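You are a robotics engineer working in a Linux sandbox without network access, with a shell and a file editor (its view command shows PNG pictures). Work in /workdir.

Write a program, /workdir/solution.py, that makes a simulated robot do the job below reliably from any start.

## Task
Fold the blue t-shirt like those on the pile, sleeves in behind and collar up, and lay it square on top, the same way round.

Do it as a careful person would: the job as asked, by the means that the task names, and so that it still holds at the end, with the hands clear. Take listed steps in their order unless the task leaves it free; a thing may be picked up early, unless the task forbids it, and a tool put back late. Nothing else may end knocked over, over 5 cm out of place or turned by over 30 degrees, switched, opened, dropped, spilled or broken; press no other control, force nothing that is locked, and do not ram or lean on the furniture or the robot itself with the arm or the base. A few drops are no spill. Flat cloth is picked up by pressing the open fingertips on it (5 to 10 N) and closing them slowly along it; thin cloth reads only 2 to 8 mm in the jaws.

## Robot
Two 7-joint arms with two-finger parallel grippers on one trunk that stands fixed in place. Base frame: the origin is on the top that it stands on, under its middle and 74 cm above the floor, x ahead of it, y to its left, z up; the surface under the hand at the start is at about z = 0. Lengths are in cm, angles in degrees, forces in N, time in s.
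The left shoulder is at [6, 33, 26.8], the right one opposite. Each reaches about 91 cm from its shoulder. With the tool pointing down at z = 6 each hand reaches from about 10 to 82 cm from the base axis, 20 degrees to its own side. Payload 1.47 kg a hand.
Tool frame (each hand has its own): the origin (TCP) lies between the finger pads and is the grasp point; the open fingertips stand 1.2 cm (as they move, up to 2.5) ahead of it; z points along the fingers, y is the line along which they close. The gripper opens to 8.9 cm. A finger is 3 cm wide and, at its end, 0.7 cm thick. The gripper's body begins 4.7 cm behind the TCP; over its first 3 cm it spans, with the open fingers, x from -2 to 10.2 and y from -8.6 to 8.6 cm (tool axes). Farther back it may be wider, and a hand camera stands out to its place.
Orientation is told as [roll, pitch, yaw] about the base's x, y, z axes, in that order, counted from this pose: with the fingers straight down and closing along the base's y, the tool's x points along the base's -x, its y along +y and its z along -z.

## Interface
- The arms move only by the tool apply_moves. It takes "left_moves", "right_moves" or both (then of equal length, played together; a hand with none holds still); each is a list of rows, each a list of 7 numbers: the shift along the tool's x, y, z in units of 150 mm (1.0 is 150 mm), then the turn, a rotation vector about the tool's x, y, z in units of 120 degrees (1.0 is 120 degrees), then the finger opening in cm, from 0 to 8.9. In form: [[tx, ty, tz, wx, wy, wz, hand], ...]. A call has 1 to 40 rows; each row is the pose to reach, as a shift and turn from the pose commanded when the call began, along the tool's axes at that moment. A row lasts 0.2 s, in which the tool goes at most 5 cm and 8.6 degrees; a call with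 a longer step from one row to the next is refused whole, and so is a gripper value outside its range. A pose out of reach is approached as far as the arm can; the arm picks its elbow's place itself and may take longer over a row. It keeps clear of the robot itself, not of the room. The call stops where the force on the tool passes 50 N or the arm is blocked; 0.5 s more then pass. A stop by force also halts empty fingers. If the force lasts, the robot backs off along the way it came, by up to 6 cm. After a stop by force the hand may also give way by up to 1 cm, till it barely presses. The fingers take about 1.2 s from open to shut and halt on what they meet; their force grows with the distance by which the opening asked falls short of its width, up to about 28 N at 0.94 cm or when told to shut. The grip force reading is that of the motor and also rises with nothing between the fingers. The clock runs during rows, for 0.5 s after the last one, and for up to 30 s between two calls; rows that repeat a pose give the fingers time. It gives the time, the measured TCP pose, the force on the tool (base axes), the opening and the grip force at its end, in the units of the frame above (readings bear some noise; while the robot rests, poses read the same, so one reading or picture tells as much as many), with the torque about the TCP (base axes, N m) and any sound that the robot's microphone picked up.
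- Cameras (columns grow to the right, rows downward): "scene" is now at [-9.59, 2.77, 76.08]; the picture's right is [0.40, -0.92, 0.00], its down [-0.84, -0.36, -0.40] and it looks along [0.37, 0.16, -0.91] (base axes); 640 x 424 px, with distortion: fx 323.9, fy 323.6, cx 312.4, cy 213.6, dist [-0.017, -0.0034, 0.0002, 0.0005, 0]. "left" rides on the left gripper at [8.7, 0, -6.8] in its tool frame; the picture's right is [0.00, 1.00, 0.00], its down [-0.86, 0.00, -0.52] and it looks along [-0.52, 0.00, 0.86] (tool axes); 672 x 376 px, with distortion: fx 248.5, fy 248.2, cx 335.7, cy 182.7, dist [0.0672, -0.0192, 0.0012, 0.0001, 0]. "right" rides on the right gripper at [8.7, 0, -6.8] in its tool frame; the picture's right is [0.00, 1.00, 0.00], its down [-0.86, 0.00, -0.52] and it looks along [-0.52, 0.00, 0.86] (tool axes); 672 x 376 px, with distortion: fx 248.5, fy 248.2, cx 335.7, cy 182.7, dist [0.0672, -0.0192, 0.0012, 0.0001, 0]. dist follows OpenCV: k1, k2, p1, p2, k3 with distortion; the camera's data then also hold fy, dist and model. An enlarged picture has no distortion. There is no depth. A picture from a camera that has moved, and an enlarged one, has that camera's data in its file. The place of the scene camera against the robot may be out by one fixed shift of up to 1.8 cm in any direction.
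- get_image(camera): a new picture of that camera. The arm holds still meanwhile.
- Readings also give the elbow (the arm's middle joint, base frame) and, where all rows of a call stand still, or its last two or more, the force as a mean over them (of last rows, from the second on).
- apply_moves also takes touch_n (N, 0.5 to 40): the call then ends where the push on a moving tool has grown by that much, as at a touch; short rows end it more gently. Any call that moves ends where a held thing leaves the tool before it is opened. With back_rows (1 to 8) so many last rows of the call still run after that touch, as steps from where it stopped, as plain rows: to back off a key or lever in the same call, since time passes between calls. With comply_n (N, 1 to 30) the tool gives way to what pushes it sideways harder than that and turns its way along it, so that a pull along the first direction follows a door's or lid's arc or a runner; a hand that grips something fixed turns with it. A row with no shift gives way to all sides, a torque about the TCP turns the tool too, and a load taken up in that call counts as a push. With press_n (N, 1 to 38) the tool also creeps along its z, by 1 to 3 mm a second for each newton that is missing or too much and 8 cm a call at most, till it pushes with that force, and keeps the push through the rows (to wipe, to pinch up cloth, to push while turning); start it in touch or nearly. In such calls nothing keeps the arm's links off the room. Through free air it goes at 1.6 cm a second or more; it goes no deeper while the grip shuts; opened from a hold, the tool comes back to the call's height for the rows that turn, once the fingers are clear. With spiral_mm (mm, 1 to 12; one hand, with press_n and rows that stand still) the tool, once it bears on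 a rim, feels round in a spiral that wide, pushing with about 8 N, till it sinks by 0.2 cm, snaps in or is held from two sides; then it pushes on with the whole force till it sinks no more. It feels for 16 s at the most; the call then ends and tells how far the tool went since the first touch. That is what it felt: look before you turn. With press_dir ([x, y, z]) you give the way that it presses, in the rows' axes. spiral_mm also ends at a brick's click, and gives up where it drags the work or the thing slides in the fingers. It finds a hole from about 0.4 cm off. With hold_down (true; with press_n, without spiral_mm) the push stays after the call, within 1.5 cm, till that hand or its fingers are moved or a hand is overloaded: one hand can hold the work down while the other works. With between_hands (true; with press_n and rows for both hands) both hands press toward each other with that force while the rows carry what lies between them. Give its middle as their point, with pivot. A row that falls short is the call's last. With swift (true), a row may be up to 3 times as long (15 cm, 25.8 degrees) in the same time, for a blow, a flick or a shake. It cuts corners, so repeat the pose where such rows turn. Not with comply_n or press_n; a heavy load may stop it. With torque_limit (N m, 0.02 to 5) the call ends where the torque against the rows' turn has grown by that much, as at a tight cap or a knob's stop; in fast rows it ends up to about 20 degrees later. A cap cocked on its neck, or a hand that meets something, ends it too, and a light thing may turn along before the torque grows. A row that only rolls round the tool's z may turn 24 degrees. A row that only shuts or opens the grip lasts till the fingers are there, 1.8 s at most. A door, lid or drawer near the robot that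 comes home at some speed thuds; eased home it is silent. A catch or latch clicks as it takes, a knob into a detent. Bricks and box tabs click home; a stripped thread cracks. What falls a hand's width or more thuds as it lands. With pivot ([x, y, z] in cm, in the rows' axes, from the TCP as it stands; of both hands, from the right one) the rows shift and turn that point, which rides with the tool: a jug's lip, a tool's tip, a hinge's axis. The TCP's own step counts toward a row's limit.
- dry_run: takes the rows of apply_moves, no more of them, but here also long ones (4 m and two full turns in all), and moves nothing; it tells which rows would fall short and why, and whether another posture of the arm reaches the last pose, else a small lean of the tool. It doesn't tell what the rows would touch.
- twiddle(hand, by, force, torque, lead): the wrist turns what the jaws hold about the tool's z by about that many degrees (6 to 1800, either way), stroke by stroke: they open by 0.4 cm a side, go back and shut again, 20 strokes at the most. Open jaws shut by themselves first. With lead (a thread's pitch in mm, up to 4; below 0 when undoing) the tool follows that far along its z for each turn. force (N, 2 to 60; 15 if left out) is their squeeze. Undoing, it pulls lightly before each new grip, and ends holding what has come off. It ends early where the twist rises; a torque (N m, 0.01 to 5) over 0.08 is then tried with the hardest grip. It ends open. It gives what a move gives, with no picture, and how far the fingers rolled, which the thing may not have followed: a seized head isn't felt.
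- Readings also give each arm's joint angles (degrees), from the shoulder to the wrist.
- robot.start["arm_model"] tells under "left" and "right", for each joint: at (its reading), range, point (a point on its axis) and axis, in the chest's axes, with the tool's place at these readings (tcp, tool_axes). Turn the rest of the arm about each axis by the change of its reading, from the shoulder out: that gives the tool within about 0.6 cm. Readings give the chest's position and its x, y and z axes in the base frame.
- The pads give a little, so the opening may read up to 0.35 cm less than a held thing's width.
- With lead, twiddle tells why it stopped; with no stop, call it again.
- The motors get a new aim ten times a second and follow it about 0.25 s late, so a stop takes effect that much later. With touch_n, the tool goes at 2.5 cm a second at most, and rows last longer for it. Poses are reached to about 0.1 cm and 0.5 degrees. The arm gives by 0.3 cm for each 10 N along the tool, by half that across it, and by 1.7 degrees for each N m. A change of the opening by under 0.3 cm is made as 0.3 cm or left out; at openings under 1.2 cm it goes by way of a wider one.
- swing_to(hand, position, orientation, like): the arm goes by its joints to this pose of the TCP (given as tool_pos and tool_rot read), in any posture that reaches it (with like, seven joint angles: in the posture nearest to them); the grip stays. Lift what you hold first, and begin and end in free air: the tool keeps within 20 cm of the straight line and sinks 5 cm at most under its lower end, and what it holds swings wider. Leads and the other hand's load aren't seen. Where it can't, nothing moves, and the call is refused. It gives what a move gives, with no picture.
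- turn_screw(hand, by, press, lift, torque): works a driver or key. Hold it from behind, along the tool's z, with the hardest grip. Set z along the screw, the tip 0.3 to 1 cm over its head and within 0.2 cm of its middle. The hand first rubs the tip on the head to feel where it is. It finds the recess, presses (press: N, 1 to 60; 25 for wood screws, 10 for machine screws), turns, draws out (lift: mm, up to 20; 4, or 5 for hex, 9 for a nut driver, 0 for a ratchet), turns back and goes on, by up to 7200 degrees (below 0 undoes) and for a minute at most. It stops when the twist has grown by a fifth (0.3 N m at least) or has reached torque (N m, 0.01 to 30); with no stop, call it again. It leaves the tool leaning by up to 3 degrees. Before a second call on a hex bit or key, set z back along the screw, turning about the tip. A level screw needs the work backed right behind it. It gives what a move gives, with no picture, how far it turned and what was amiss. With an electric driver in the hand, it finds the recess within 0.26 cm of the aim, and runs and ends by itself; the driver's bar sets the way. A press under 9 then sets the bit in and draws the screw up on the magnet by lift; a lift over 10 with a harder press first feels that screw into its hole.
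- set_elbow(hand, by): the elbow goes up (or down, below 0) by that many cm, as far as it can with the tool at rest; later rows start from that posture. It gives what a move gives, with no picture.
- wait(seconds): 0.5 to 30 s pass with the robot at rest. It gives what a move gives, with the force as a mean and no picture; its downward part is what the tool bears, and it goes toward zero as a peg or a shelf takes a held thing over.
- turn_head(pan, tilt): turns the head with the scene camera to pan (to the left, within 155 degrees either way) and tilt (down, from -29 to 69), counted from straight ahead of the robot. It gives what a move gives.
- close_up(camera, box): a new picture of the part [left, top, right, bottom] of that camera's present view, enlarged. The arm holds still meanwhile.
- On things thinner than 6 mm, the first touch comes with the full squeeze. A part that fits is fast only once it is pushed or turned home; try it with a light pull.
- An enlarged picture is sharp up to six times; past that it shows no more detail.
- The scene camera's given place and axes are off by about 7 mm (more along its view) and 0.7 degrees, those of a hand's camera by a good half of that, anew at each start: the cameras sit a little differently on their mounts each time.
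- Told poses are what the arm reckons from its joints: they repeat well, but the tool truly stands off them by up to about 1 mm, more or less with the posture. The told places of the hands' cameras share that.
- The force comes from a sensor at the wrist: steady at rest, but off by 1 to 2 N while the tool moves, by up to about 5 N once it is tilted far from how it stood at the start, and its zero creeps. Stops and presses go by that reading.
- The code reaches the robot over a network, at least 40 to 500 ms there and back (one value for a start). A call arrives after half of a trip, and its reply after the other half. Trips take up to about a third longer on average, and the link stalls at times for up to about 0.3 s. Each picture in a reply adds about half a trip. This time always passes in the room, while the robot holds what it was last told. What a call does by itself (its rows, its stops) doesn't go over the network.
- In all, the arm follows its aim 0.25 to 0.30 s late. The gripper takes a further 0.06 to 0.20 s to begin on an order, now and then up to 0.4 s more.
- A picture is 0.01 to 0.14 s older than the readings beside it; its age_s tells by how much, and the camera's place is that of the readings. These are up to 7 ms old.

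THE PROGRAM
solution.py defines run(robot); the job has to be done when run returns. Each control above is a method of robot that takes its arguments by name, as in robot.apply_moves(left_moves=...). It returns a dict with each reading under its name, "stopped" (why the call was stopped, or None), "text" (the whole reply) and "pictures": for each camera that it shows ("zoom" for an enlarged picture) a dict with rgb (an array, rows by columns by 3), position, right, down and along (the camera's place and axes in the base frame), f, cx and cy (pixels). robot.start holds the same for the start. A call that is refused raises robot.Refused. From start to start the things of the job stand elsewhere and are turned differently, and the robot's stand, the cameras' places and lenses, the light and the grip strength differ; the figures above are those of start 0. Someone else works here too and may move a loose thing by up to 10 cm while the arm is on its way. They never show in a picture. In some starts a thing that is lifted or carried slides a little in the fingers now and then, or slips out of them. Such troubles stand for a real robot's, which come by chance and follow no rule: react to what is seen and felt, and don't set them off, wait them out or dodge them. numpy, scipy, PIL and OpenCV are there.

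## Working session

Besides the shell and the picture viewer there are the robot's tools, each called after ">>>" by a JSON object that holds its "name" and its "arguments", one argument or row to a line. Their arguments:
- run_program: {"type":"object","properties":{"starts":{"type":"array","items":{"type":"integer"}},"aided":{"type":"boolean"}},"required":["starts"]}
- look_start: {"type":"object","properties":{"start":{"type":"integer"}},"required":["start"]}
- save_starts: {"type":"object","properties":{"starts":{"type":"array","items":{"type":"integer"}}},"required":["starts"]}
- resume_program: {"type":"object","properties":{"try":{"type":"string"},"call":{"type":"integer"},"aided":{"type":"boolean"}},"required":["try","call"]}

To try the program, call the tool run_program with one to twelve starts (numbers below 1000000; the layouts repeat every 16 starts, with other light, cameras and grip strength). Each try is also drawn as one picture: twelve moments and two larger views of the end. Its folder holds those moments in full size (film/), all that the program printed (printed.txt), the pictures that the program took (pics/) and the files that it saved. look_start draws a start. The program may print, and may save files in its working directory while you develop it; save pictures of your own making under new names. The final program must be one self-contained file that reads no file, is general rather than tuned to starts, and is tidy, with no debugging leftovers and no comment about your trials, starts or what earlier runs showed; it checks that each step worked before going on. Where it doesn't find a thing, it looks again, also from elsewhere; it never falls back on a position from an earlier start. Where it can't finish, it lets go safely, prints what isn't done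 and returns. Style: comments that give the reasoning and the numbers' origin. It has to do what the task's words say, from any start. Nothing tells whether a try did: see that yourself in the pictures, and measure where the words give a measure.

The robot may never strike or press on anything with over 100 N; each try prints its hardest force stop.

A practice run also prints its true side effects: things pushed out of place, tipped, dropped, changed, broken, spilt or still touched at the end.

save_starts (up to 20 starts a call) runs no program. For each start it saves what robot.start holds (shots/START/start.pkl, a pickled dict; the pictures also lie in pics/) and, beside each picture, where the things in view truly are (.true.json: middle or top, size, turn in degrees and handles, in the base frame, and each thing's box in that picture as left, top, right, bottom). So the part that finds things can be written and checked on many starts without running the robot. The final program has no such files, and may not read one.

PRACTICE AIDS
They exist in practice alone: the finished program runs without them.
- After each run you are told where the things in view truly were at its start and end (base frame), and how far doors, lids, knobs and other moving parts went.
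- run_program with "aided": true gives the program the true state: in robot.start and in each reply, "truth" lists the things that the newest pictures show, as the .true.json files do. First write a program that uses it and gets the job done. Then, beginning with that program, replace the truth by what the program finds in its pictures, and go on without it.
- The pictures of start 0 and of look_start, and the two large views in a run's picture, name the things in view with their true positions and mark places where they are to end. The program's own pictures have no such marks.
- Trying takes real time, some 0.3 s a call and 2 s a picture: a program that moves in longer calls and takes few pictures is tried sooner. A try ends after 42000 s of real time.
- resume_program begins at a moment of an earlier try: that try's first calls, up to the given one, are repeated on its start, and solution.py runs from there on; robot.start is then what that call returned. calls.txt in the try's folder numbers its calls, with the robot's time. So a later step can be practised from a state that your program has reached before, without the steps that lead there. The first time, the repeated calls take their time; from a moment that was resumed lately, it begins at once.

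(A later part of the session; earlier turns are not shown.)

```bash
cd /workdir && cat dev/final.py
```

```text
"""Fold the blue t-shirt, sleeves behind and collar up, and lay it square on the pile.

The cloth keeps no crease, so a packet that is folded first and carried afterwards falls
open. Each fold is therefore made by hanging the shirt from two pinches and laying it down
along a path that turns back on itself, and the last folds are made on the pile itself:

1. Shake out: the shirt is lifted by its far corners and laid down with the shoulders flat.
2. Half fold: it is lifted by the shoulders and laid down with the lower half under the chest.
3. The right arm cannot reach the pile, so the left hand slides the pile next to the shirt.
4. Side folds: the shirt is lifted along its right fold line and laid on the pile so that
   both sides, with the sleeves, end up underneath.
5. The left hand slides the pile back to where it stood.

Before each step the robot looks and does whatever is due next, so a step that went wrong, or
that somebody undid, is simply done again.

Lengths are in cm, angles in degrees. A "frame" is (x, y, heading). In the frame of a shirt or
of the pile, u runs from the collar toward the hem and v to the left of that. The shirt's frame
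starts between its neck points, the pile's frame at its middle.
"""
import cv2
import numpy as np
from scipy import ndimage, optimize
from scipy.spatial.transform import Rotation

# ------------------------------------------------------------------ the robot

HANDS = ('left', 'right')
SIDE = {'left': 1.0, 'right': -1.0}
SHOULDER = {'left': np.array([6.0, 33.0]), 'right': np.array([6.0, -33.0])}
SHOULDER_Z = 26.8
WRIST_BACK, WRIST_ASIDE = 25.0, 7.6         # the wrist's centre from the TCP, by the arm model
TIP = 2.4                                   # shut fingertips stand this far ahead of the TCP
OPEN = 8.9
DOWN = np.diag([-1.0, 1.0, -1.0])           # tool axes at orientation [0, 0, 0]
OUTWARD = {'left': 270.0, 'right': 90.0}    # yaws with the cameras outside, looking inward
ACROSS = 180.0                              # yaw with the jaws closing along y, wrist in mid-range

# ------------------------------------------------------------------ the things

# The shirt's top edge, (u, v): shoulder, neck point, back of the neck, and the same again.
TOP_EDGE = [(5.0, -19), (1.7, -9.2), (0, -7.3), (1.5, -5), (2.2, 0), (1.5, 5), (0, 7.3), (1.7, 9.2), (5.0, 19)]
SHIRT_LENGTH = 65.8         # neck points to hem, less the 1.5 that the bend of a fold takes up
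PILE_SIZE = np.array([35.0, 27.5])          # as the camera sees it
PILE_HALF = np.array([18.6, 14.3])          # as the fingers feel it
PILE_TOP = 3.9              # two shirts of 2 cm
FOLD = PILE_HALF[1]         # the side folds lie this far from the shirt's middle
HEM_U = 6.2                 # where the hem has to end under the chest for a packet 36 long

# The half-folded shirt lies where both hands reach its right fold line, and the pile is
# brought just clear of its left sleeve. Turned by 10 degrees, the pile's near end leaves the
# right wrist room to pass the left upper arm.
SHIRT_Y = -9.0
NECK_X = (16.0, 20.5)       # nearer is too close to the right arm's foot, farther is off the table
WORK = np.array([37.5, 35.5, 10.0])

# ------------------------------------------------------------------ the side folds
# From the pinches, 35 cm of cloth hang down to the shirt's left edge: 26.5 for the top of the
# packet and 8.5 for the flap. Heights are above the pile, places are its v.
CARRY_HEIGHT = 39.0         # the edge swings clear and only the sleeve brushes the pile
TURN_HEIGHT = 28.0          # the flap is down and the left fold line just touches
TURN_V = 16.0               # a little past the pile's edge, since the cloth trails the hands
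SLANT = 7.0                 # sideways travel while sinking, so that the flap lies down inward
SKEW = 1.5                  # the doubled far end is stiffer and trails more: its hand goes farther
TAUT = 1.0                  # a stretch between the hands keeps the half fold from gaping
FAR_INSET = 3.0             # a finger's width inside the half fold
PAUSE = 0.0


class Trouble(Exception):
    """A step did not work out."""


# ------------------------------------------------------------------ plane geometry

def unit(degrees):
    return np.array([np.cos(np.radians(degrees)), np.sin(np.radians(degrees))])


def bearing(vector):
    return float(np.degrees(np.arctan2(vector[1], vector[0])))


def wrap(degrees, period=360.0):
    return (degrees + period / 2) % period - period / 2


def place(points, frame):
    """Points (u, v) of a frame, in the base frame."""
    points = np.asarray(points, float)
    return np.asarray(frame[:2]) + points[..., :1] * unit(frame[2]) + points[..., 1:] * unit(frame[2] + 90)


def local(points, frame):
    """Points of the base frame as (u, v) of a frame."""
    offset = np.asarray(points, float) - np.asarray(frame[:2])
    return np.stack([offset @ unit(frame[2]), offset @ unit(frame[2] + 90)], -1)


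def polyline(corners):
    """Points 1 cm apart along a line through the corners."""
    corners = np.asarray(corners, float)
    run_up = np.r_[0, np.cumsum(np.linalg.norm(np.diff(corners, axis=0), axis=1))]
    stations = np.linspace(0, run_up[-1], int(run_up[-1]) + 1)
    return np.stack([np.interp(stations, run_up, corners[:, i]) for i in (0, 1)], -1)


def shifts(reach, spacing):
    """A square grid of shifts round zero."""
    steps = np.arange(-reach, reach + spacing / 2, spacing)
    return np.stack(np.meshgrid(steps, steps), -1).reshape(-1, 2)


# ------------------------------------------------------------------ seeing
# Pictures are redrawn on a map of the table, and all measuring is done on masks of that map.

PX = 4.0                                    # map cells per cm
MAP_X, MAP_Y = (-12.0, 72.0), (-62.0, 110.0)
GRID = np.stack(np.meshgrid(np.arange(*MAP_X, 1 / PX), np.arange(*MAP_Y, 1 / PX), indexing='ij'), -1)


def top_view(pic, z):
    """The picture redrawn on the map, as if everything in it lay at height z."""
    rays = np.dstack([GRID, np.full(GRID.shape[:2], z)]) - np.asarray(pic['position'])
    depth = rays @ np.asarray(pic['along'])
    x, y = (rays @ np.asarray(pic[axis]) / np.maximum(depth, 1e-3) for axis in ('right', 'down'))
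    r2 = x * x + y * y
    k1, k2, p1, p2, k3 = pic.get('dist', np.zeros(5))
    gain = 1 + r2 * (k1 + r2 * (k2 + r2 * k3))
    column = pic['f'] * (x * gain + 2 * p1 * x * y + p2 * (r2 + 2 * x * x)) + pic['cx']
    row = pic.get('fy', pic['f']) * (y * gain + p1 * (r2 + 2 * y * y) + 2 * p2 * x * y) + pic['cy']
    ahead = (depth > 1) & (r2 < 2.8)        # far outside the picture the lens formula folds back
    return cv2.remap(pic['rgb'], np.where(ahead, column, -9).astype('f4'), np.where(ahead, row, -9).astype('f4'),
                     cv2.INTER_LINEAR)


def blue_in(pic, z):
    """Mask of the blue cloth. Blue against red is the same in sun and shade, and judging it
    against the wood cancels the camera's colour cast: grey things read about 0.2 above the
    wood, the cloth about 0.45."""
    colour = cv2.GaussianBlur(top_view(pic, z).astype('f4'), (0, 0), 0.8)
    blueness = (colour[..., 2] - colour[..., 0]) / (colour[..., 2] + colour[..., 0] + 20)
    wood = blueness[blueness < -0.12]
    if not wood.size:
        raise Trouble('a camera does not see the table')
    return blueness > max(np.median(wood) + 0.32, 0.01)


def disc(radius):
    cells = 2 * int(round(radius * PX)) + 1
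    return cv2.getStructuringElement(cv2.MORPH_ELLIPSE, (cells, cells))


def shrunk(mask, by):
    return cv2.erode(mask.astype('u1'), disc(by)) > 0


def grown(mask, by):
    return cv2.dilate(mask.astype('u1'), disc(by)) > 0


def patches(mask, neck=0.25):
    """Filled patches of at least 150 cm2, the largest first, parted where they are joined by
    no more than twice `neck`."""
    labels, _ = ndimage.label(shrunk(mask, neck))
    cores = [labels == i for i, size in enumerate(np.bincount(labels.ravel())) if i and size > 150 * PX ** 2]
    return sorted((ndimage.binary_fill_holes(grown(core, 2.5 * neck) & mask) for core in cores), key=np.sum, reverse=True)


def rim_of(mask):
    return GRID[mask & ~ndimage.binary_erosion(mask)]


def depth_in(mask):
    """A function that tells how far points lie inside the mask's rim (below 0 outside)."""
    field = ndimage.distance_transform_edt(mask) - ndimage.distance_transform_edt(~mask)
    field = (field - 0.5 * np.sign(field)) / PX

    def depth(points):
        cells = (np.asarray(points, float) - GRID[0, 0]) * PX
        values = ndimage.map_coordinates(field, cells.reshape(-1, 2).T, order=1, mode='nearest')
        return values.reshape(cells.shape[:-1])
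    return depth


def strip(mask, frame, v):
    """The u of all the mask's points along the line at v."""
    points = local(GRID[mask], frame)
    u = points[np.abs(points[:, 1] - v) < 1.0, 0]
    if not u.size:
        raise Trouble('the cloth is not where it should be')
    return u


def fit_outline(mask, outline, inner, headings, origins=None):
    """Lays a known outline on the mask's rim, with the point `inner` on the cloth.
    Gives the frame and the mean miss."""
    depth = depth_in(mask)

    def miss(frame, at=np.zeros((1, 2))):
        off_rim = np.minimum(np.abs(depth(at[:, None] + place(outline, frame))), 2.5).mean(-1)
        return off_rim + 2.0 * (depth(at + place(inner, frame)) < 1)

    rim, guesses = rim_of(mask)[::3], []
    for heading in headings:
        at = rim - place(outline[len(outline) // 2], (0, 0, heading)) if origins is None else origins
        guesses.append(np.r_[at[miss((0, 0, heading), at).argmin()], heading])
    guess = min(guesses, key=lambda frame: miss(frame)[0])
    simplex = guess + np.vstack([np.zeros(3), np.diag([0.7, 0.7, 2.0])])
    best = optimize.minimize(lambda frame: miss(frame)[0], guess, method='Nelder-Mead',
                             options={'initial_simplex': simplex, 'xatol': 0.03, 'fatol': 0.002})
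    return best.x, float(best.fun)


def find_collar(shirt):
    """The shirt's frame, if its collar and shoulders lie flat toward the robot; else None.
    A flat top edge fits to a map cell or so; a tucked one misses by twice that."""
    frame, miss = fit_outline(shirt, polyline(TOP_EDGE), (8, 0), range(-30, 31, 5))
    return frame if miss < 0.45 else None


def box_around(mask):
    """The smallest rectangle round a patch: its frame, heading away from the robot, and size."""
    rim = rim_of(mask)
    heading = wrap(cv2.minAreaRect(rim.astype('f4'))[2], 90)
    points = local(rim, (0, 0, heading))
    middle = place((points.max(0) + points.min(0)) / 2, (0, 0, heading))
    return np.r_[middle, heading], np.ptp(points, axis=0) + 1 / PX


def print_middle(patch, blue, frame):
    """The middle (u, v) of the print on a shirt's chest; None if no print shows."""
    ink = GRID[shrunk(patch, 1.5) & ~blue]
    return local(ink, frame).mean(0) if len(ink) > 15 * PX ** 2 else None


def shift_of(patch, mask):
    """How far a patch has moved in a newer mask. Parts of its rim that an arm hides miss
    by the same capped amount at every shift, so they do not count."""
    tried = shifts(12, 1.0)
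    miss = np.minimum(np.abs(depth_in(mask)(tried[:, None] + rim_of(patch)[::4])), 1.5).mean(-1)
    return np.linalg.norm(tried[miss.argmin()])


# ------------------------------------------------------------------ moving

def attitude(yaw, lean):
    """Tool axes: fingers down and turned by yaw, then their tips swung toward the level vector
    `lean` by its length in degrees."""
    swing = Rotation.from_rotvec(np.radians([lean[1], -lean[0], 0.0]))
    return (swing * Rotation.from_euler('z', yaw, degrees=True)).as_matrix() @ DOWN


def easy_lean(hand, point):
    """The least lean that keeps the wrist where the arm is at ease. Far out or high up, the
    fingers point outward, so that the wrist stays some cm within the 65 that the arm spans.
    Close in they point inward, which keeps the elbow off the wall behind the robot."""
    out = np.asarray(point[:2], float) - SHOULDER[hand]
    radius, z = np.linalg.norm(out), point[2]
    sin, cos = np.sin(np.radians(np.arange(66))), np.cos(np.radians(np.arange(66)))
    span = np.hypot(radius - WRIST_BACK * sin - WRIST_ASIDE * cos,
                    z + WRIST_BACK * cos - WRIST_ASIDE * sin - SHOULDER_Z)
    outward = np.argmin(np.maximum(span, np.interp(z, [3, 60], [59, 62.5])))
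    too_near = max(0.0, np.interp(z, [3, 15, 40, 55], [29, 34, 34, 26]) - radius)
    inward = min(32.0, 2.2 * too_near) if z < 56 else 0.0   # 2.2 degrees move the wrist by 1 cm
    return out / radius * (outward - inward)


def pose(hand, point, yaw, lean=None):
    """(place, axes) with the TCP at the point."""
    point = np.asarray(point, float)
    return point, attitude(yaw, easy_lean(hand, point) if lean is None else lean)


def held(hand, point, yaw, lean=None):
    """(place, axes) with the shut fingertips, and so the cloth in them, at the point."""
    axes = pose(hand, np.add(point, (0, 0, TIP)), yaw, lean)[1]
    return np.asarray(point, float) - TIP * axes[:, 2], axes


class Arms:
    """Moves through poses of the base frame, on top of the robot's relative rows."""

    def __init__(self, robot):
        self.robot = robot
        self.state = robot.start
        self.jaw = {hand: robot.start[hand + '_width'] for hand in HANDS}

    def call(self, control, **arguments):
        try:
            reply = getattr(self.robot, control)(**arguments)
        except self.robot.Refused as refusal:
            raise Trouble(f'{control} was refused: {refusal}') from None
        if 'left_tool_pos' in reply:
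            self.state = reply
        return reply

    def picture(self, camera):
        return self.call('get_image', camera=camera)['pictures'][camera]

    def at(self, hand):
        return np.array(self.state[hand + '_tool_pos'], float)

    def axes(self, hand):
        return Rotation.from_euler('xyz', self.state[hand + '_tool_rot'], degrees=True).as_matrix() @ DOWN

    def yaw(self, hand):
        """The hand's yaw, counted within the range that its wrist can turn through."""
        turn = self.axes(hand) @ DOWN.T
        middle = 195 - 35 * SIDE[hand]
        return middle + wrap(bearing((turn[0, 0] + turn[1, 1], turn[1, 0] - turn[0, 1])) - middle)

    def width(self, hand):
        return self.state[hand + '_width']

    def holds(self, hand):
        """Empty jaws shut to 0; one ply of cloth reads 0.2."""
        return self.jaw[hand] == 0 and self.width(hand) > 0.12

    def move(self, *legs, smooth=1, **options):
        """Goes through legs, each a dict of hand -> (place, axes, jaw), where what is None or
        left out stays as it is. A leg may also give its 'step' (cm a row) or its least number
        of 'rows'. With smooth, each row is the mean of so many, which rounds the corners and
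        keeps hanging cloth from swinging. Gives the reason if the move ended early."""
        hands = [hand for hand in HANDS if any(hand in leg for leg in legs)]
< truncated lines 327-549 >
... self.frame)
            if max(-way[0], way[1]) < 2.5:
                break
            self.push(np.r_[place(way * ((1, 0) if -way[0] > way[1] else (0, 1)), self.frame), self.home[2]])
        self.away = False

    def is_home(self):
        return self.frame is None or (np.linalg.norm((self.frame - self.home)[:2]) < 3.6 and abs(self.frame[2] - self.home[2]) < 15)

    def inspect_packet(self):
        """Looks at the shirt just laid on the pile, and takes the new outline to follow the pile by.
        Gives what is amiss with it, or None."""
        self.rim_z = PILE_TOP + 1.5
        found, blue = self.look(self.frame)
        if not found:
            return 'it does not show on the pile'
        self.outline = local(rim_of(found[0])[::4], self.frame)
        overhang = (np.abs(self.outline) - PILE_HALF).max()
        if overhang > 2.0:      # the 1.5 allowed and the camera's error
            return f'it sticks out over the pile by {overhang:.1f} cm'
        ink = print_middle(found[0], blue, self.frame)
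        if self.ink is not None and (ink is None or np.abs(ink - self.ink).max() > 3.0):
            return 'its print does not lie over that of the shirt below'
        return None


# ------------------------------------------------------------------ the shirt

class Job:
    def __init__(self, robot):
        self.arms = Arms(robot)
        self.pile = Pile(self.arms)
        self.scene = []             # the blue patches in the head camera at the last survey
        self.half_folds = 0
        self.hem_margin = 1.2       # how far beyond the hem the near pinch of the side folds goes
        self.shaken = self.pile_fetched = self.laid = False

    def scene_mask(self):
        return blue_in(self.arms.picture('scene'), 0.5)

    def survey(self):
        """The shirt's mask, from both hand cameras; they are placed better than the head's."""
        arms = self.arms
        beside_pile = local(GRID, self.pile.frame)[..., 1] < -16.5 if self.pile.at_hand() else GRID[..., 1] < 43
        arms.park()
        self.scene = patches(self.scene_mask(), neck=1.0)
        for shift in ((0, 0, 0), (-6, 0, 10), (6, 0, 10)):
            if any(shift):
                arms.travel({hand: (arms.perch(hand)[0] + shift, OUTWARD[hand]) for hand in HANDS})
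            left, right = (blue_in(arms.picture(hand), 0.7) for hand in HANDS)
            found = patches(np.where(GRID[..., 1] > 0, left, right) & beside_pile)
            if found and found[0].sum() > 600 * PX ** 2:    # even folded it covers 1000 cm2
                return found[0]
        raise Trouble('the shirt was not found')

    def seen_from_head(self, point):
        """The patch at a point in the head camera's picture of the last survey."""
        if not self.scene:
            raise Trouble('the head camera does not see the shirt')
        return min(self.scene, key=lambda patch: np.linalg.norm(GRID[patch] - point, axis=1).min())

    def check_unmoved(self, point, name):
        if shift_of(self.seen_from_head(point), self.scene_mask()) > 2.1:
            raise Trouble(f'the {name} has been moved')

    def check_grip(self):
        for hand in HANDS:
            if not self.arms.holds(hand):
                raise Trouble(f'the {hand} hand holds no cloth')

    def pinch(self, spots, yaws, opening, force):
        """Presses the open fingertips on the cloth and closes them along it. A hand leans only
        about the line along which it closes, so that both fingertips touch."""
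        arms, above, touching = self.arms, {}, {}
        for hand in HANDS:
            lean, free = easy_lean(hand, (*spots[hand], 3.0)), unit(yaws[hand])
            gain = 1.2 if lean @ (spots[hand] - SHOULDER[hand]) > 0 else 0.7
            touching[hand] = pose(hand, (*spots[hand], 4.4), yaws[hand], free * np.clip(gain * lean @ free, -32, 32))
            above[hand] = (touching[hand][0] + (0, 0, 6), touching[hand][1], opening)
        arms.go(above)
        self.check_unmoved((spots['left'] + spots['right']) / 2, 'shirt')
        arms.go(touching)       # 2 cm over the table; the press creeps the rest of the way
        arms.move({'left': (), 'right': (), 'rows': 6}, press_n=force)
        arms.move({hand: (None, None, 0.0) for hand in HANDS}, press_n=force)
        self.check_grip()

    def let_go(self, opening):
        """Opens only a little, so as not to spread the cloth, and draws out along the fingers."""
        arms = self.arms
        arms.go({hand: (None, None, opening) for hand in HANDS},
                {hand: (arms.at(hand) - 8.5 * arms.axes(hand)[:, 2],) for hand in HANDS})

    def shake_out(self, shirt):
        """Hangs the shirt from its two far corners and lays it down away from the robot. What
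        hangs lowest, the shoulders, falls open and comes to lie flat on the near side."""
        arms = self.arms
        inner = GRID[shrunk(shirt, 2.6)]        # both fingertips have to land on cloth
        spots = {hand: inner[np.argmax(inner @ unit(42 * SIDE[hand]))] for hand in HANDS}
        half = np.linalg.norm(spots['left'] - spots['right']) / 2
        if half < 10:
            raise Trouble('the shirt lies too narrow for two hands')

        def both(x, z, **more):
            return {**{hand: pose(hand, (x, half * SIDE[hand], z), OUTWARD[hand]) for hand in HANDS}, **more}
        self.pinch(spots, OUTWARD, 5.0, 7.0)
        arms.go(both(46, 25), both(41, 52), both(29, 54, rows=4), both(29, 54, rows=3), both(54, 27), both(51, 5), smooth=6)
        self.check_grip()
        self.let_go(4.0)

    def fold_half(self, collar):
        """Hangs the shirt from the shoulders, lays the lower half down away from the robot and
        brings the chest back over it."""
        arms = self.arms
        self.half_folds += 1
        # The head camera will have to find the hem. The collar shows how far off it sees things.
        seen, miss = fit_outline(self.seen_from_head(place((8, 0), collar)), polyline(TOP_EDGE), (8, 0),
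                                 [collar[2]], collar[:2] + shifts(4, 0.5))
        head_error = seen[:2] - collar[:2] if miss < 0.6 else np.zeros(2)
        grip_u, grip_v = 8.0, 20.0              # just inside the shoulder seams
        self.pinch({hand: place((grip_u, grip_v * SIDE[hand]), collar) for hand in HANDS},
                   {hand: ACROSS + collar[2] for hand in HANDS}, 4.5, 7.0)

        def both(x, z, y=SHIRT_Y, lean=None, **more):   # 0.6 of slack a side spares the grips
            return {**{hand: held(hand, (x, y + (grip_v - 0.6) * SIDE[hand], z), ACROSS, lean) for hand in HANDS}, **more}
        # 59 cm hang from the pinches and sag by 4, so at 67 the hem swings free. It hangs 3 cm
        # beyond the leaning fingers and has to be still before it touches down.
        arms.go(both(38, 18, -2), both(43, 46, -7), both(40, 66), both(20.5, 67, step=2.5), smooth=6)
        arms.call('wait', seconds=2.5)
        self.check_grip()
        # Going out as fast as down lays the cloth without dragging it, till half of it is down.
        arms.go(both(20.5, 64, step=2.0), both(23.5, 59.5, step=2.5), both(55.5, 30, step=4.0), smooth=3)
        self.check_grip()
        lying = patches(self.scene_mask() & (GRID[..., 1] < SHIRT_Y + 25))
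        if not lying:
            raise Trouble('the hem was not found')
        hem_x = strip(lying[0], (head_error[0], SHIRT_Y + head_error[1], 0), -FOLD).min()
        end = np.clip(hem_x - HEM_U, *NECK_X) + grip_u - 0.5
        # Back with slack, so as not to pull the fold along. The collar hangs on the near side
        # of the pinches: fingers that point that way and go 0.5 too far lay it out flat.
        leading = (-25, 0)
        arms.go(both(42.5, 15), both(end - 0.5, 3.3, lean=leading), both(end, 1.3, lean=leading, rows=3), smooth=3)
        self.check_grip()
        self.let_go(4.0)

    def is_half_folded(self, shirt, collar):
        """Whether it has the pile's length all across and lies where the side folds can start.
        After two tries the whole 2.5 cm that are allowed will do."""
        if not self.half_folds or abs(collar[2]) > 8 or abs(collar[1] - SHIRT_Y) > 3.5 or not 15 < collar[0] < 23:
            return False
        lengths = np.array([strip(shirt, collar, v).max() for v in (-FOLD, 0, FOLD)])
        return bool(np.abs(lengths - 36.0).max() < (1.8 if self.half_folds < 3 else 2.8))

    def fold_sides(self, shirt, collar):
        """Lifts the half-folded shirt along its right fold line, so that the right side and sleeve
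        fall behind it. Going left over the pile lays the left side and sleeve down; coming back
        lays the chest over them and the right side under itself."""
        arms, pile = self.arms, self.pile.frame
        length = strip(shirt, collar, -FOLD).max()
        # The near pinch has to catch the hem under the chest too, or the lower half falls away.
        # Beyond u = 9 the collar would droop from it.
        grip_u = {'right': np.clip(2 * length - SHIRT_LENGTH + self.hem_margin, 7.0, 9.0), 'left': length - FAR_INSET}
        spots = {hand: place((grip_u[hand], -FOLD), collar) for hand in HANDS}
        arms.travel({'right': ((*spots['right'] + (2, -8), 16), ACROSS), 'left': ((*spots['left'] + (0, 8), 18), ACROSS)})
        self.pinch(spots, {hand: ACROSS + collar[2] for hand in HANDS}, 5.0, 8.0)
        if arms.width('right') < 0.5 and self.hem_margin < 2:       # two plies read 0.4, four 0.6
            self.hem_margin += 1.5
            raise Trouble('the near pinch missed the hem')
        self.check_unmoved(pile[:2], 'pile')
        # The stretch goes to the far end, so everything is laid that much nearer.
        along = {'right': grip_u['right'] - length / 2 - 0.6, 'left': grip_u['left'] - length / 2 - 0.6 + TAUT}

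        def both(frame, v, z, right_lean, left_lean=None, skew=0.0):
            """The right arm reaches the pile only with its fingers pointing to the left."""
            return {hand: held(hand, (*place((along[hand], v + skew * SIDE[hand] / 2), frame), z), ACROSS + frame[2],
                               None if lean is None else lean * unit(frame[2] + 90))
                    for hand, lean in (('right', right_lean), ('left', left_lean))}

        start = np.r_[place((length / 2, -FOLD), collar), collar[2]]

        def on_the_way(part, y):
            return start[0] + part * (pile[0] - start[0]), y, start[2] + part * (pile[2] - start[2])

        high, low = PILE_TOP + CARRY_HEIGHT, PILE_TOP + TURN_HEIGHT
        carry = [both(on_the_way(0.1, start[1] + 11), 0, 14, None), both(on_the_way(0.4, start[1] + 23), 0, 30, 25),
                 both(on_the_way(0.8, 10), 0, high, 55), both(pile, -9, high + 1, 70),
                 both(pile, TURN_V - SLANT, high, 70, -10, SKEW)]
        sink = [both(pile, TURN_V, low, 62, -10, SKEW), both(pile, TURN_V, low - 0.5, 62, -10, SKEW)]
        if PAUSE:
            arms.go(*carry, smooth=5)
            arms.call('wait', seconds=PAUSE)
            arms.go(*[{**leg, 'step': 2.5} for leg in sink], smooth=3)
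        else:
            arms.go(*carry, *sink, smooth=5)
        self.check_grip()
        # Back with 2 cm of slack, so as not to drag the flap. The right fold bulges 1.5 beyond the
        # fingertips, and a little more at the shoulder, where the sleeve is under it.
        arms.go(both(pile, 2.0, PILE_TOP + 13.5, 48, 12, SKEW / 2), both(pile, -12.3, PILE_TOP + 1.7, 35, 35, -0.5), smooth=3)
        self.laid = True
        self.let_go(3.0)
        arms.park(['left'])     # the left arm first: it is in the right one's way
        arms.park()

    def free_hands(self):
        """After a step that broke off: lays down what the hands hold, in the middle of the table
        and from no height, and lifts them."""
        arms = self.arms
        holding = [hand for hand in HANDS if arms.holds(hand)]
        if not self.laid and any(arms.at(hand)[2] > 12 for hand in holding):
            middle = (arms.at('left') + arms.at('right')) / 2
            for goal, options in (((38, -5, max(middle[2], 30)), {}), ((44, -5, 16), {}), ((44, -5, 7), {'touch_n': 6.0})):
                arms.move({hand: pose(hand, arms.at(hand) - (arms.at('left') + arms.at('right')) / 2 + goal, arms.yaw(hand))
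                           for hand in HANDS}, **options)
        if holding:
            arms.move({hand: (None, None, 4.0) for hand in holding})
        for hand in HANDS:
            if arms.at(hand)[2] < 16:
                arms.move({hand: ((*arms.at(hand)[:2], 17),)})

    def next_step(self):
        """Looks, and does what is due."""
        just_fetched, self.pile_fetched = self.pile_fetched, False
        shirt = self.survey()
        # The crumpled shirt is shaken out even if its collar shows: the rest may be tucked under.
        collar = find_collar(shirt) if self.shaken else None
        if collar is None and self.pile.away:       # shaking out needs the whole table
            self.pile.put_back()
        elif collar is None:
            self.shake_out(shirt)
            self.shaken = True
        elif not self.is_half_folded(shirt, collar):
            self.fold_half(collar)
        elif not just_fetched:
            self.pile.fetch()
            self.pile_fetched = True
        else:
            self.fold_sides(shirt, collar)

    def work(self):
        """Gives what is not done."""
        arms, undone = self.arms, []

        def attempt(step):
            try:
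                step()
                return True
            except Trouble as trouble:
                print(f'Trouble: {trouble}.')
            try:
                self.free_hands()
            except Trouble as trouble:
                print(f'Trouble while letting go: {trouble}.')
            return False

        def get_ready():
            arms.call('turn_head', pan=0, tilt=52)      # the shirt's and the pile's places are both in view
            for hand in HANDS[::-1]:
                arms.swing(hand, *arms.perch(hand))

        def inspect():
            fault = self.pile.inspect_packet()
            if fault:
                undone.append(f'the shirt is not folded neatly: {fault}')

        attempt(get_ready) or attempt(get_ready)
        for _ in range(14):         # four steps do the job; the rest are for second tries
            attempt(self.next_step)
            if self.laid:
                attempt(inspect) or attempt(inspect) or undone.append('the folded shirt could not be checked')
                break
        else:
            undone.append('the shirt is not folded and not on the pile')
        attempt(self.pile.put_back) or attempt(self.pile.put_back)
        if not self.pile.is_home():
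            undone.append('the pile is not back in its place')
        attempt(arms.park)
        return undone


def run(robot):
    undone = Job(robot).work()
    print('Not done: ' + '; '.join(undone) + '.' if undone else 'The shirt lies folded on the pile.')
```

```bash
cd /workdir && cat dev/shim.py dev/variants.py dev/mkf.sh dev/em.py; ls runs/023_start54 runs/023_start54/pics
```

```text
# ---- dev shim
import sys, time, builtins
T0 = time.time(); JOB = None
def note(*a): builtins.print(*a, file=open('log.txt', 'a'))
def things(): return JOB.arms.state.get('truth') or []
def truth(): return next((t for t in things() if t['name'] == 'blue t-shirt'), None)
def piles(): return [(t['centre'][:2], t['yaw']) for t in things() if 'folded' in t['name'] and 'centre' in t]
def log(tag=''):
    L = JOB.arms.state; t = truth()
    s = ' | '.join('%s F%s w%.2f e%s' % (np.round(L[h + '_tool_pos']).astype(int).tolist(), L[h + '_wrist_force'], L[h + '_width'], np.round(L[h + '_elbow']).astype(int).tolist()) for h in HANDS)
    note(tag, 't=%.0f/%.0f' % (L['time'], time.time() - T0), s, *([t[k] for k in ('own_corners', 'neck', 'top_z') if k in t] if t else []))
def fmt(r):
    if isinstance(r, tuple): return ' '.join(fmt(x) for x in r)
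    if isinstance(r, np.ndarray) and r.size > 8: return ''
    return str(np.round(r, 2)) if isinstance(r, (np.ndarray, float)) else str(r)
def spy(owner, name, after):
    f = owner[name] if isinstance(owner, dict) else getattr(owner, name)
    def g(*a, **k):
        r = f(*a, **k); after(sys._getframe(1).f_code.co_name, r, *a); return r
    owner.__setitem__(name, g) if isinstance(owner, dict) else setattr(owner, name, g)
G = globals()
spy(G, 'fit_outline', lambda c, r, *a: note('fit', c, fmt(r)))
spy(G, 'shift_of', lambda c, r, *a: note('shift', fmt(r)))
spy(G, 'print_middle', lambda c, r, *a: note('ink', c, fmt(r)))
spy(G, 'strip', lambda c, r, m, f, v: note('strip', c, fmt(np.array(f, float)), v, '%.1f %.1f' % (r.min(), r.max())))
spy(Job, 'check_grip', lambda c, r, *a: log('grip:' + c))
spy(Job, 'let_go', lambda c, r, *a: log('laid:' + c))
spy(Arms, 'play', lambda c, r, *a: r and log('stop: ' + r[:60]))
spy(Pile, 'find', lambda c, r, p: note('home', fmt(p.frame), piles()))
spy(Pile, 'push', lambda c, r, p, g: note('push', fmt(g), 'got', fmt(p.frame), piles()))
spy(Pile, 'pinpoint', lambda c, r, p: note('pin', fmt(p.frame), piles()))
def placed(c, r, p):
    log('placed'); note('placed', p.frame.round(1), piles(), r); p.arms.call('close_up', camera='left', box=[130, 0, 540, 300])
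spy(Pile, 'inspect_packet', placed)
def print(*a):
    note('PRINT', *a); builtins.print(*[str(x)[:150] for x in a])
def run(robot):
    global JOB
    JOB = Job(robot); t = truth()
    if t:
        n = int(np.linalg.norm(np.array(SHIRTS) - (t['own_corners'][0][:2] + t['own_corners'][2][:2]), axis=1).argmin())
        G.update(VARIANTS.get(n, {})); note('variant', VARIANTS.get(n, {}))
    undone = JOB.work(); log('end')
    if undone: print('Not done:', undone)
SHIRTS = [(41.3, -8.5, 20.6, 43.6), (46.4, -23.9, 10.1, 18.8), (49.5, -14.8, 15.7, 30.0), (51.4, -18.8, 9.2, 18.2), (52.2, -6.9, 16.4, 36.3), (50.9, -6.9, 17.4, 38.1), (53.8, -9.8, 17.8, 33.2), (50.0, -18.6, 15.6, 25.6), (46.4, -24.8, 19.6, 24.4), (47.2, -21.6, 10.4, 20.7), (47.8, -21.4, 7.9, 18.0), (49.0, -2.1, 20.8, 46.3), (51.7, -10.5, 16.0, 32.7), (45.9, -22.0, 14.4, 24.5), (48.0, -3.5, 17.7, 43.7), (51.3, -9.7, 20.8, 37.3)]
VARIANTS = {0: {}, 1: {}, 2: {}, 3: {'TAUT': 0.3}, 4: {'TAUT': 1.6}, 5: {'FAR_INSET': 4.2},
            6: {'PAUSE': 1.5, 'SLANT': 9}, 7: {'PAUSE': 1.5, 'SLANT': 9}, 8: {'PAUSE': 1.5, 'SLANT': 9, 'FAR_INSET': 4.2},
            9: {'PAUSE': 1.5, 'SLANT': 11}, 10: {'PAUSE': 1.5, 'SLANT': 11, 'TAUT': 0.3}, 11: {'PAUSE': 1.5, 'SLANT': 7}}
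cd /workdir; if [ -n "$1" ]; then cat dev/final.py dev/shim.py dev/variants.py $2 > solution.py; else cp dev/final.py solution.py; fi
"""em.py RUN [starts]: packet edges in the pile's true frame, camera bias taken out by the bare pile's picture"""
import sys, glob, re; sys.path.insert(0,'/workdir/dev')
from vis import *
from ev import frame_view
from scipy import ndimage
def mask_of(im):
    c=cv2.GaussianBlur(((im/255.)**(1/.7)*255).astype('f4'),(0,0),1); b=(c[...,2]-c[...,0])/(c[...,2]+c[...,0]+20)
    m=cv2.morphologyEx((b>0.03).astype('u1'),cv2.MORPH_OPEN,np.ones((3,3)))
    l,n=ndimage.label(m); return ndimage.binary_fill_holes(l==np.bincount(l.ravel())[1:].argmax()+1)
def raw_view(p,fr,z,s=9,U=25,Vv=20):
    us=U-(np.arange(2*U*s)+.5)/s; vs=Vv-(np.arange(2*Vv*s)+.5)/s
    u,v=np.meshgrid(us,vs,indexing='ij'); a=np.radians(fr[2])
    P=np.stack([fr[0]+u*np.cos(a)-v*np.sin(a), fr[1]+u*np.sin(a)+v*np.cos(a), np.full_like(u,z)],-1)
    x,y=project(p,P); im=cv2.remap(p['rgb'],x.astype('f4'),y.astype('f4'),cv2.INTER_CUBIC)
    return (255*(im/255.)**0.7).astype('u1'),u,v
def edges(p,fr,z):
    im,u,v=raw_view(p,fr,z); m=mask_of(im); u,v=u[m],v[m]
    f=lambda a,b,c,fn:fn(a[np.abs(b-c)<1])
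    return np.array([f(v,u,c,np.max) for c in(-12,0,13)]+[f(v,u,c,np.min) for c in(-12,0,13)]+[f(u,v,c,np.max) for c in(10,0,-10)]+[u[v>2].min(),u[v<-2].min()])
if __name__=='__main__':
    run=sys.argv[1]; B=[];Pk=[];ims=[]
    ds=[f'runs/{run}_start{s}' for s in sys.argv[2:]] or sorted(glob.glob(f'runs/{run}_start*'),key=lambda d:int(d.split('start')[1]))
    rows=[]
    for d in ds:
        try: l=[l for l in open(d+'/log.txt') if l.startswith('placed [')][0]
        except Exception: continue
        m=re.search(r'\(\[([-\d.]+), ([-\d.]+)\], ([-\d.]+)\)',l); fr=[float(m[1]),float(m[2]),float(m[3])-90]
        me=[float(x) for x in re.findall(r'-?[\d.]+',l[:l.index(']')])]
        ps=[(f,load(f)) for f in sorted(glob.glob(d+'/pics/*_left.png'))]
        z=[f for f in sorted(glob.glob(d+'/pics/*_zoom.png')) if load(f)['position'][0]>15][0]; zp=load(z)
        same=[p for f,p in ps if np.linalg.norm(np.subtract(p['position'],zp['position']))<4 and f<z]
        b=edges(same[0],fr,3.2); rows.append((d,fr,me,b,zp,same[0])); B.append(b)
    B=np.array(B); mb=np.median(B,0); np.set_printoptions(precision=1,suppress=True,linewidth=200,floatmode='fixed')
    print('      left n/m/f | right n/m/f | far l/m/r | neck l/r\nbare',mb)
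    for d,fr,me,b,zp,bp in rows:
        dv=np.median((b-mb)[:6]); du=np.median((b-mb)[6:]); a=np.radians(fr[2]); c,s=np.cos(a),np.sin(a)
        f2=[fr[0]+du*c-dv*s,fr[1]+du*s+dv*c,fr[2]]; e=edges(zp,f2,5.5); Pk.append(e)
        dm=np.subtract(me,fr); print(d.split('start')[1],e,'cam',np.array([du,dv]),'aim',np.array([dm[0]*c+dm[1]*s,-dm[0]*s+dm[1]*c,dm[2]]))
        im=frame_view(zp,f2,5.5); cv2.putText(im,d.split('start')[1],(5,18),0,.6,(255,255,255),2); ims.append(im)
    print('mean',np.mean(Pk,0),'\nsd  ',np.std(Pk,0))
    if len(ims)%4: ims.append(frame_view(bp,f2,3.2))
    while len(ims)%4: ims.append(ims[0]*0)
    Image.fromarray(np.vstack([np.hstack(ims[i:i+4]) for i in range(0,len(ims),4)])).save('/tmp/m.png')
runs/023_start54:
calls.txt
film
film.png
log.txt
pics
printed.txt
solution.py

runs/023_start54/pics:
000_left.json
000_left.png
000_right.json
000_right.png
000_scene.json
000_scene.png
006_scene.json
006_scene.png
007_left.json
007_left.png
008_right.json
008_right.png
010_scene.json
010_scene.png
019_scene.json
019_scene.png
020_left.json
020_left.png
021_right.json
021_right.png
023_scene.json
023_scene.png
033_scene.json
033_scene.png
038_scene.json
038_scene.png
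039_left.json
039_left.png
040_right.json
040_right.png
042_scene.json
042_scene.png
051_scene.json
051_scene.png
052_left.json
052_left.png
053_right.json
053_right.png
055_scene.json
055_scene.png
064_scene.json
064_scene.png
065_left.json
065_left.png
066_right.json
066_right.png
068_scene.json
068_scene.png
077_scene.json
077_scene.png
082_scene.json
082_scene.png
083_left.json
083_left.png
084_right.json
084_right.png
086_scene.json
086_scene.png
095_scene.json
095_scene.png
096_left.json
096_left.png
097_right.json
097_right.png
099_scene.json
099_scene.png
107_scene.json
107_scene.png
108_left.json
108_left.png
109_right.json
109_right.png
111_scene.json
111_scene.png
119_scene.json
119_scene.png
120_left.json
120_left.png
121_right.json
121_right.png
123_scene.json
123_scene.png
131_scene.json
131_scene.png
132_left.json
132_left.png
133_right.json
133_right.png
135_scene.json
135_scene.png
143_scene.json
143_scene.png
144_left.json
144_left.png
145_right.json
145_right.png
147_scene.json
147_scene.png
155_scene.json
155_scene.png
156_left.json
156_left.png
157_right.json
157_right.png
159_scene.json
159_scene.png
167_scene.json
167_scene.png
168_left.json
168_left.png
169_right.json
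169_right.png
171_scene.json
171_scene.png
179_scene.json
179_scene.png
180_left.json
180_left.png
181_right.json
181_right.png
183_scene.json
183_scene.png
```

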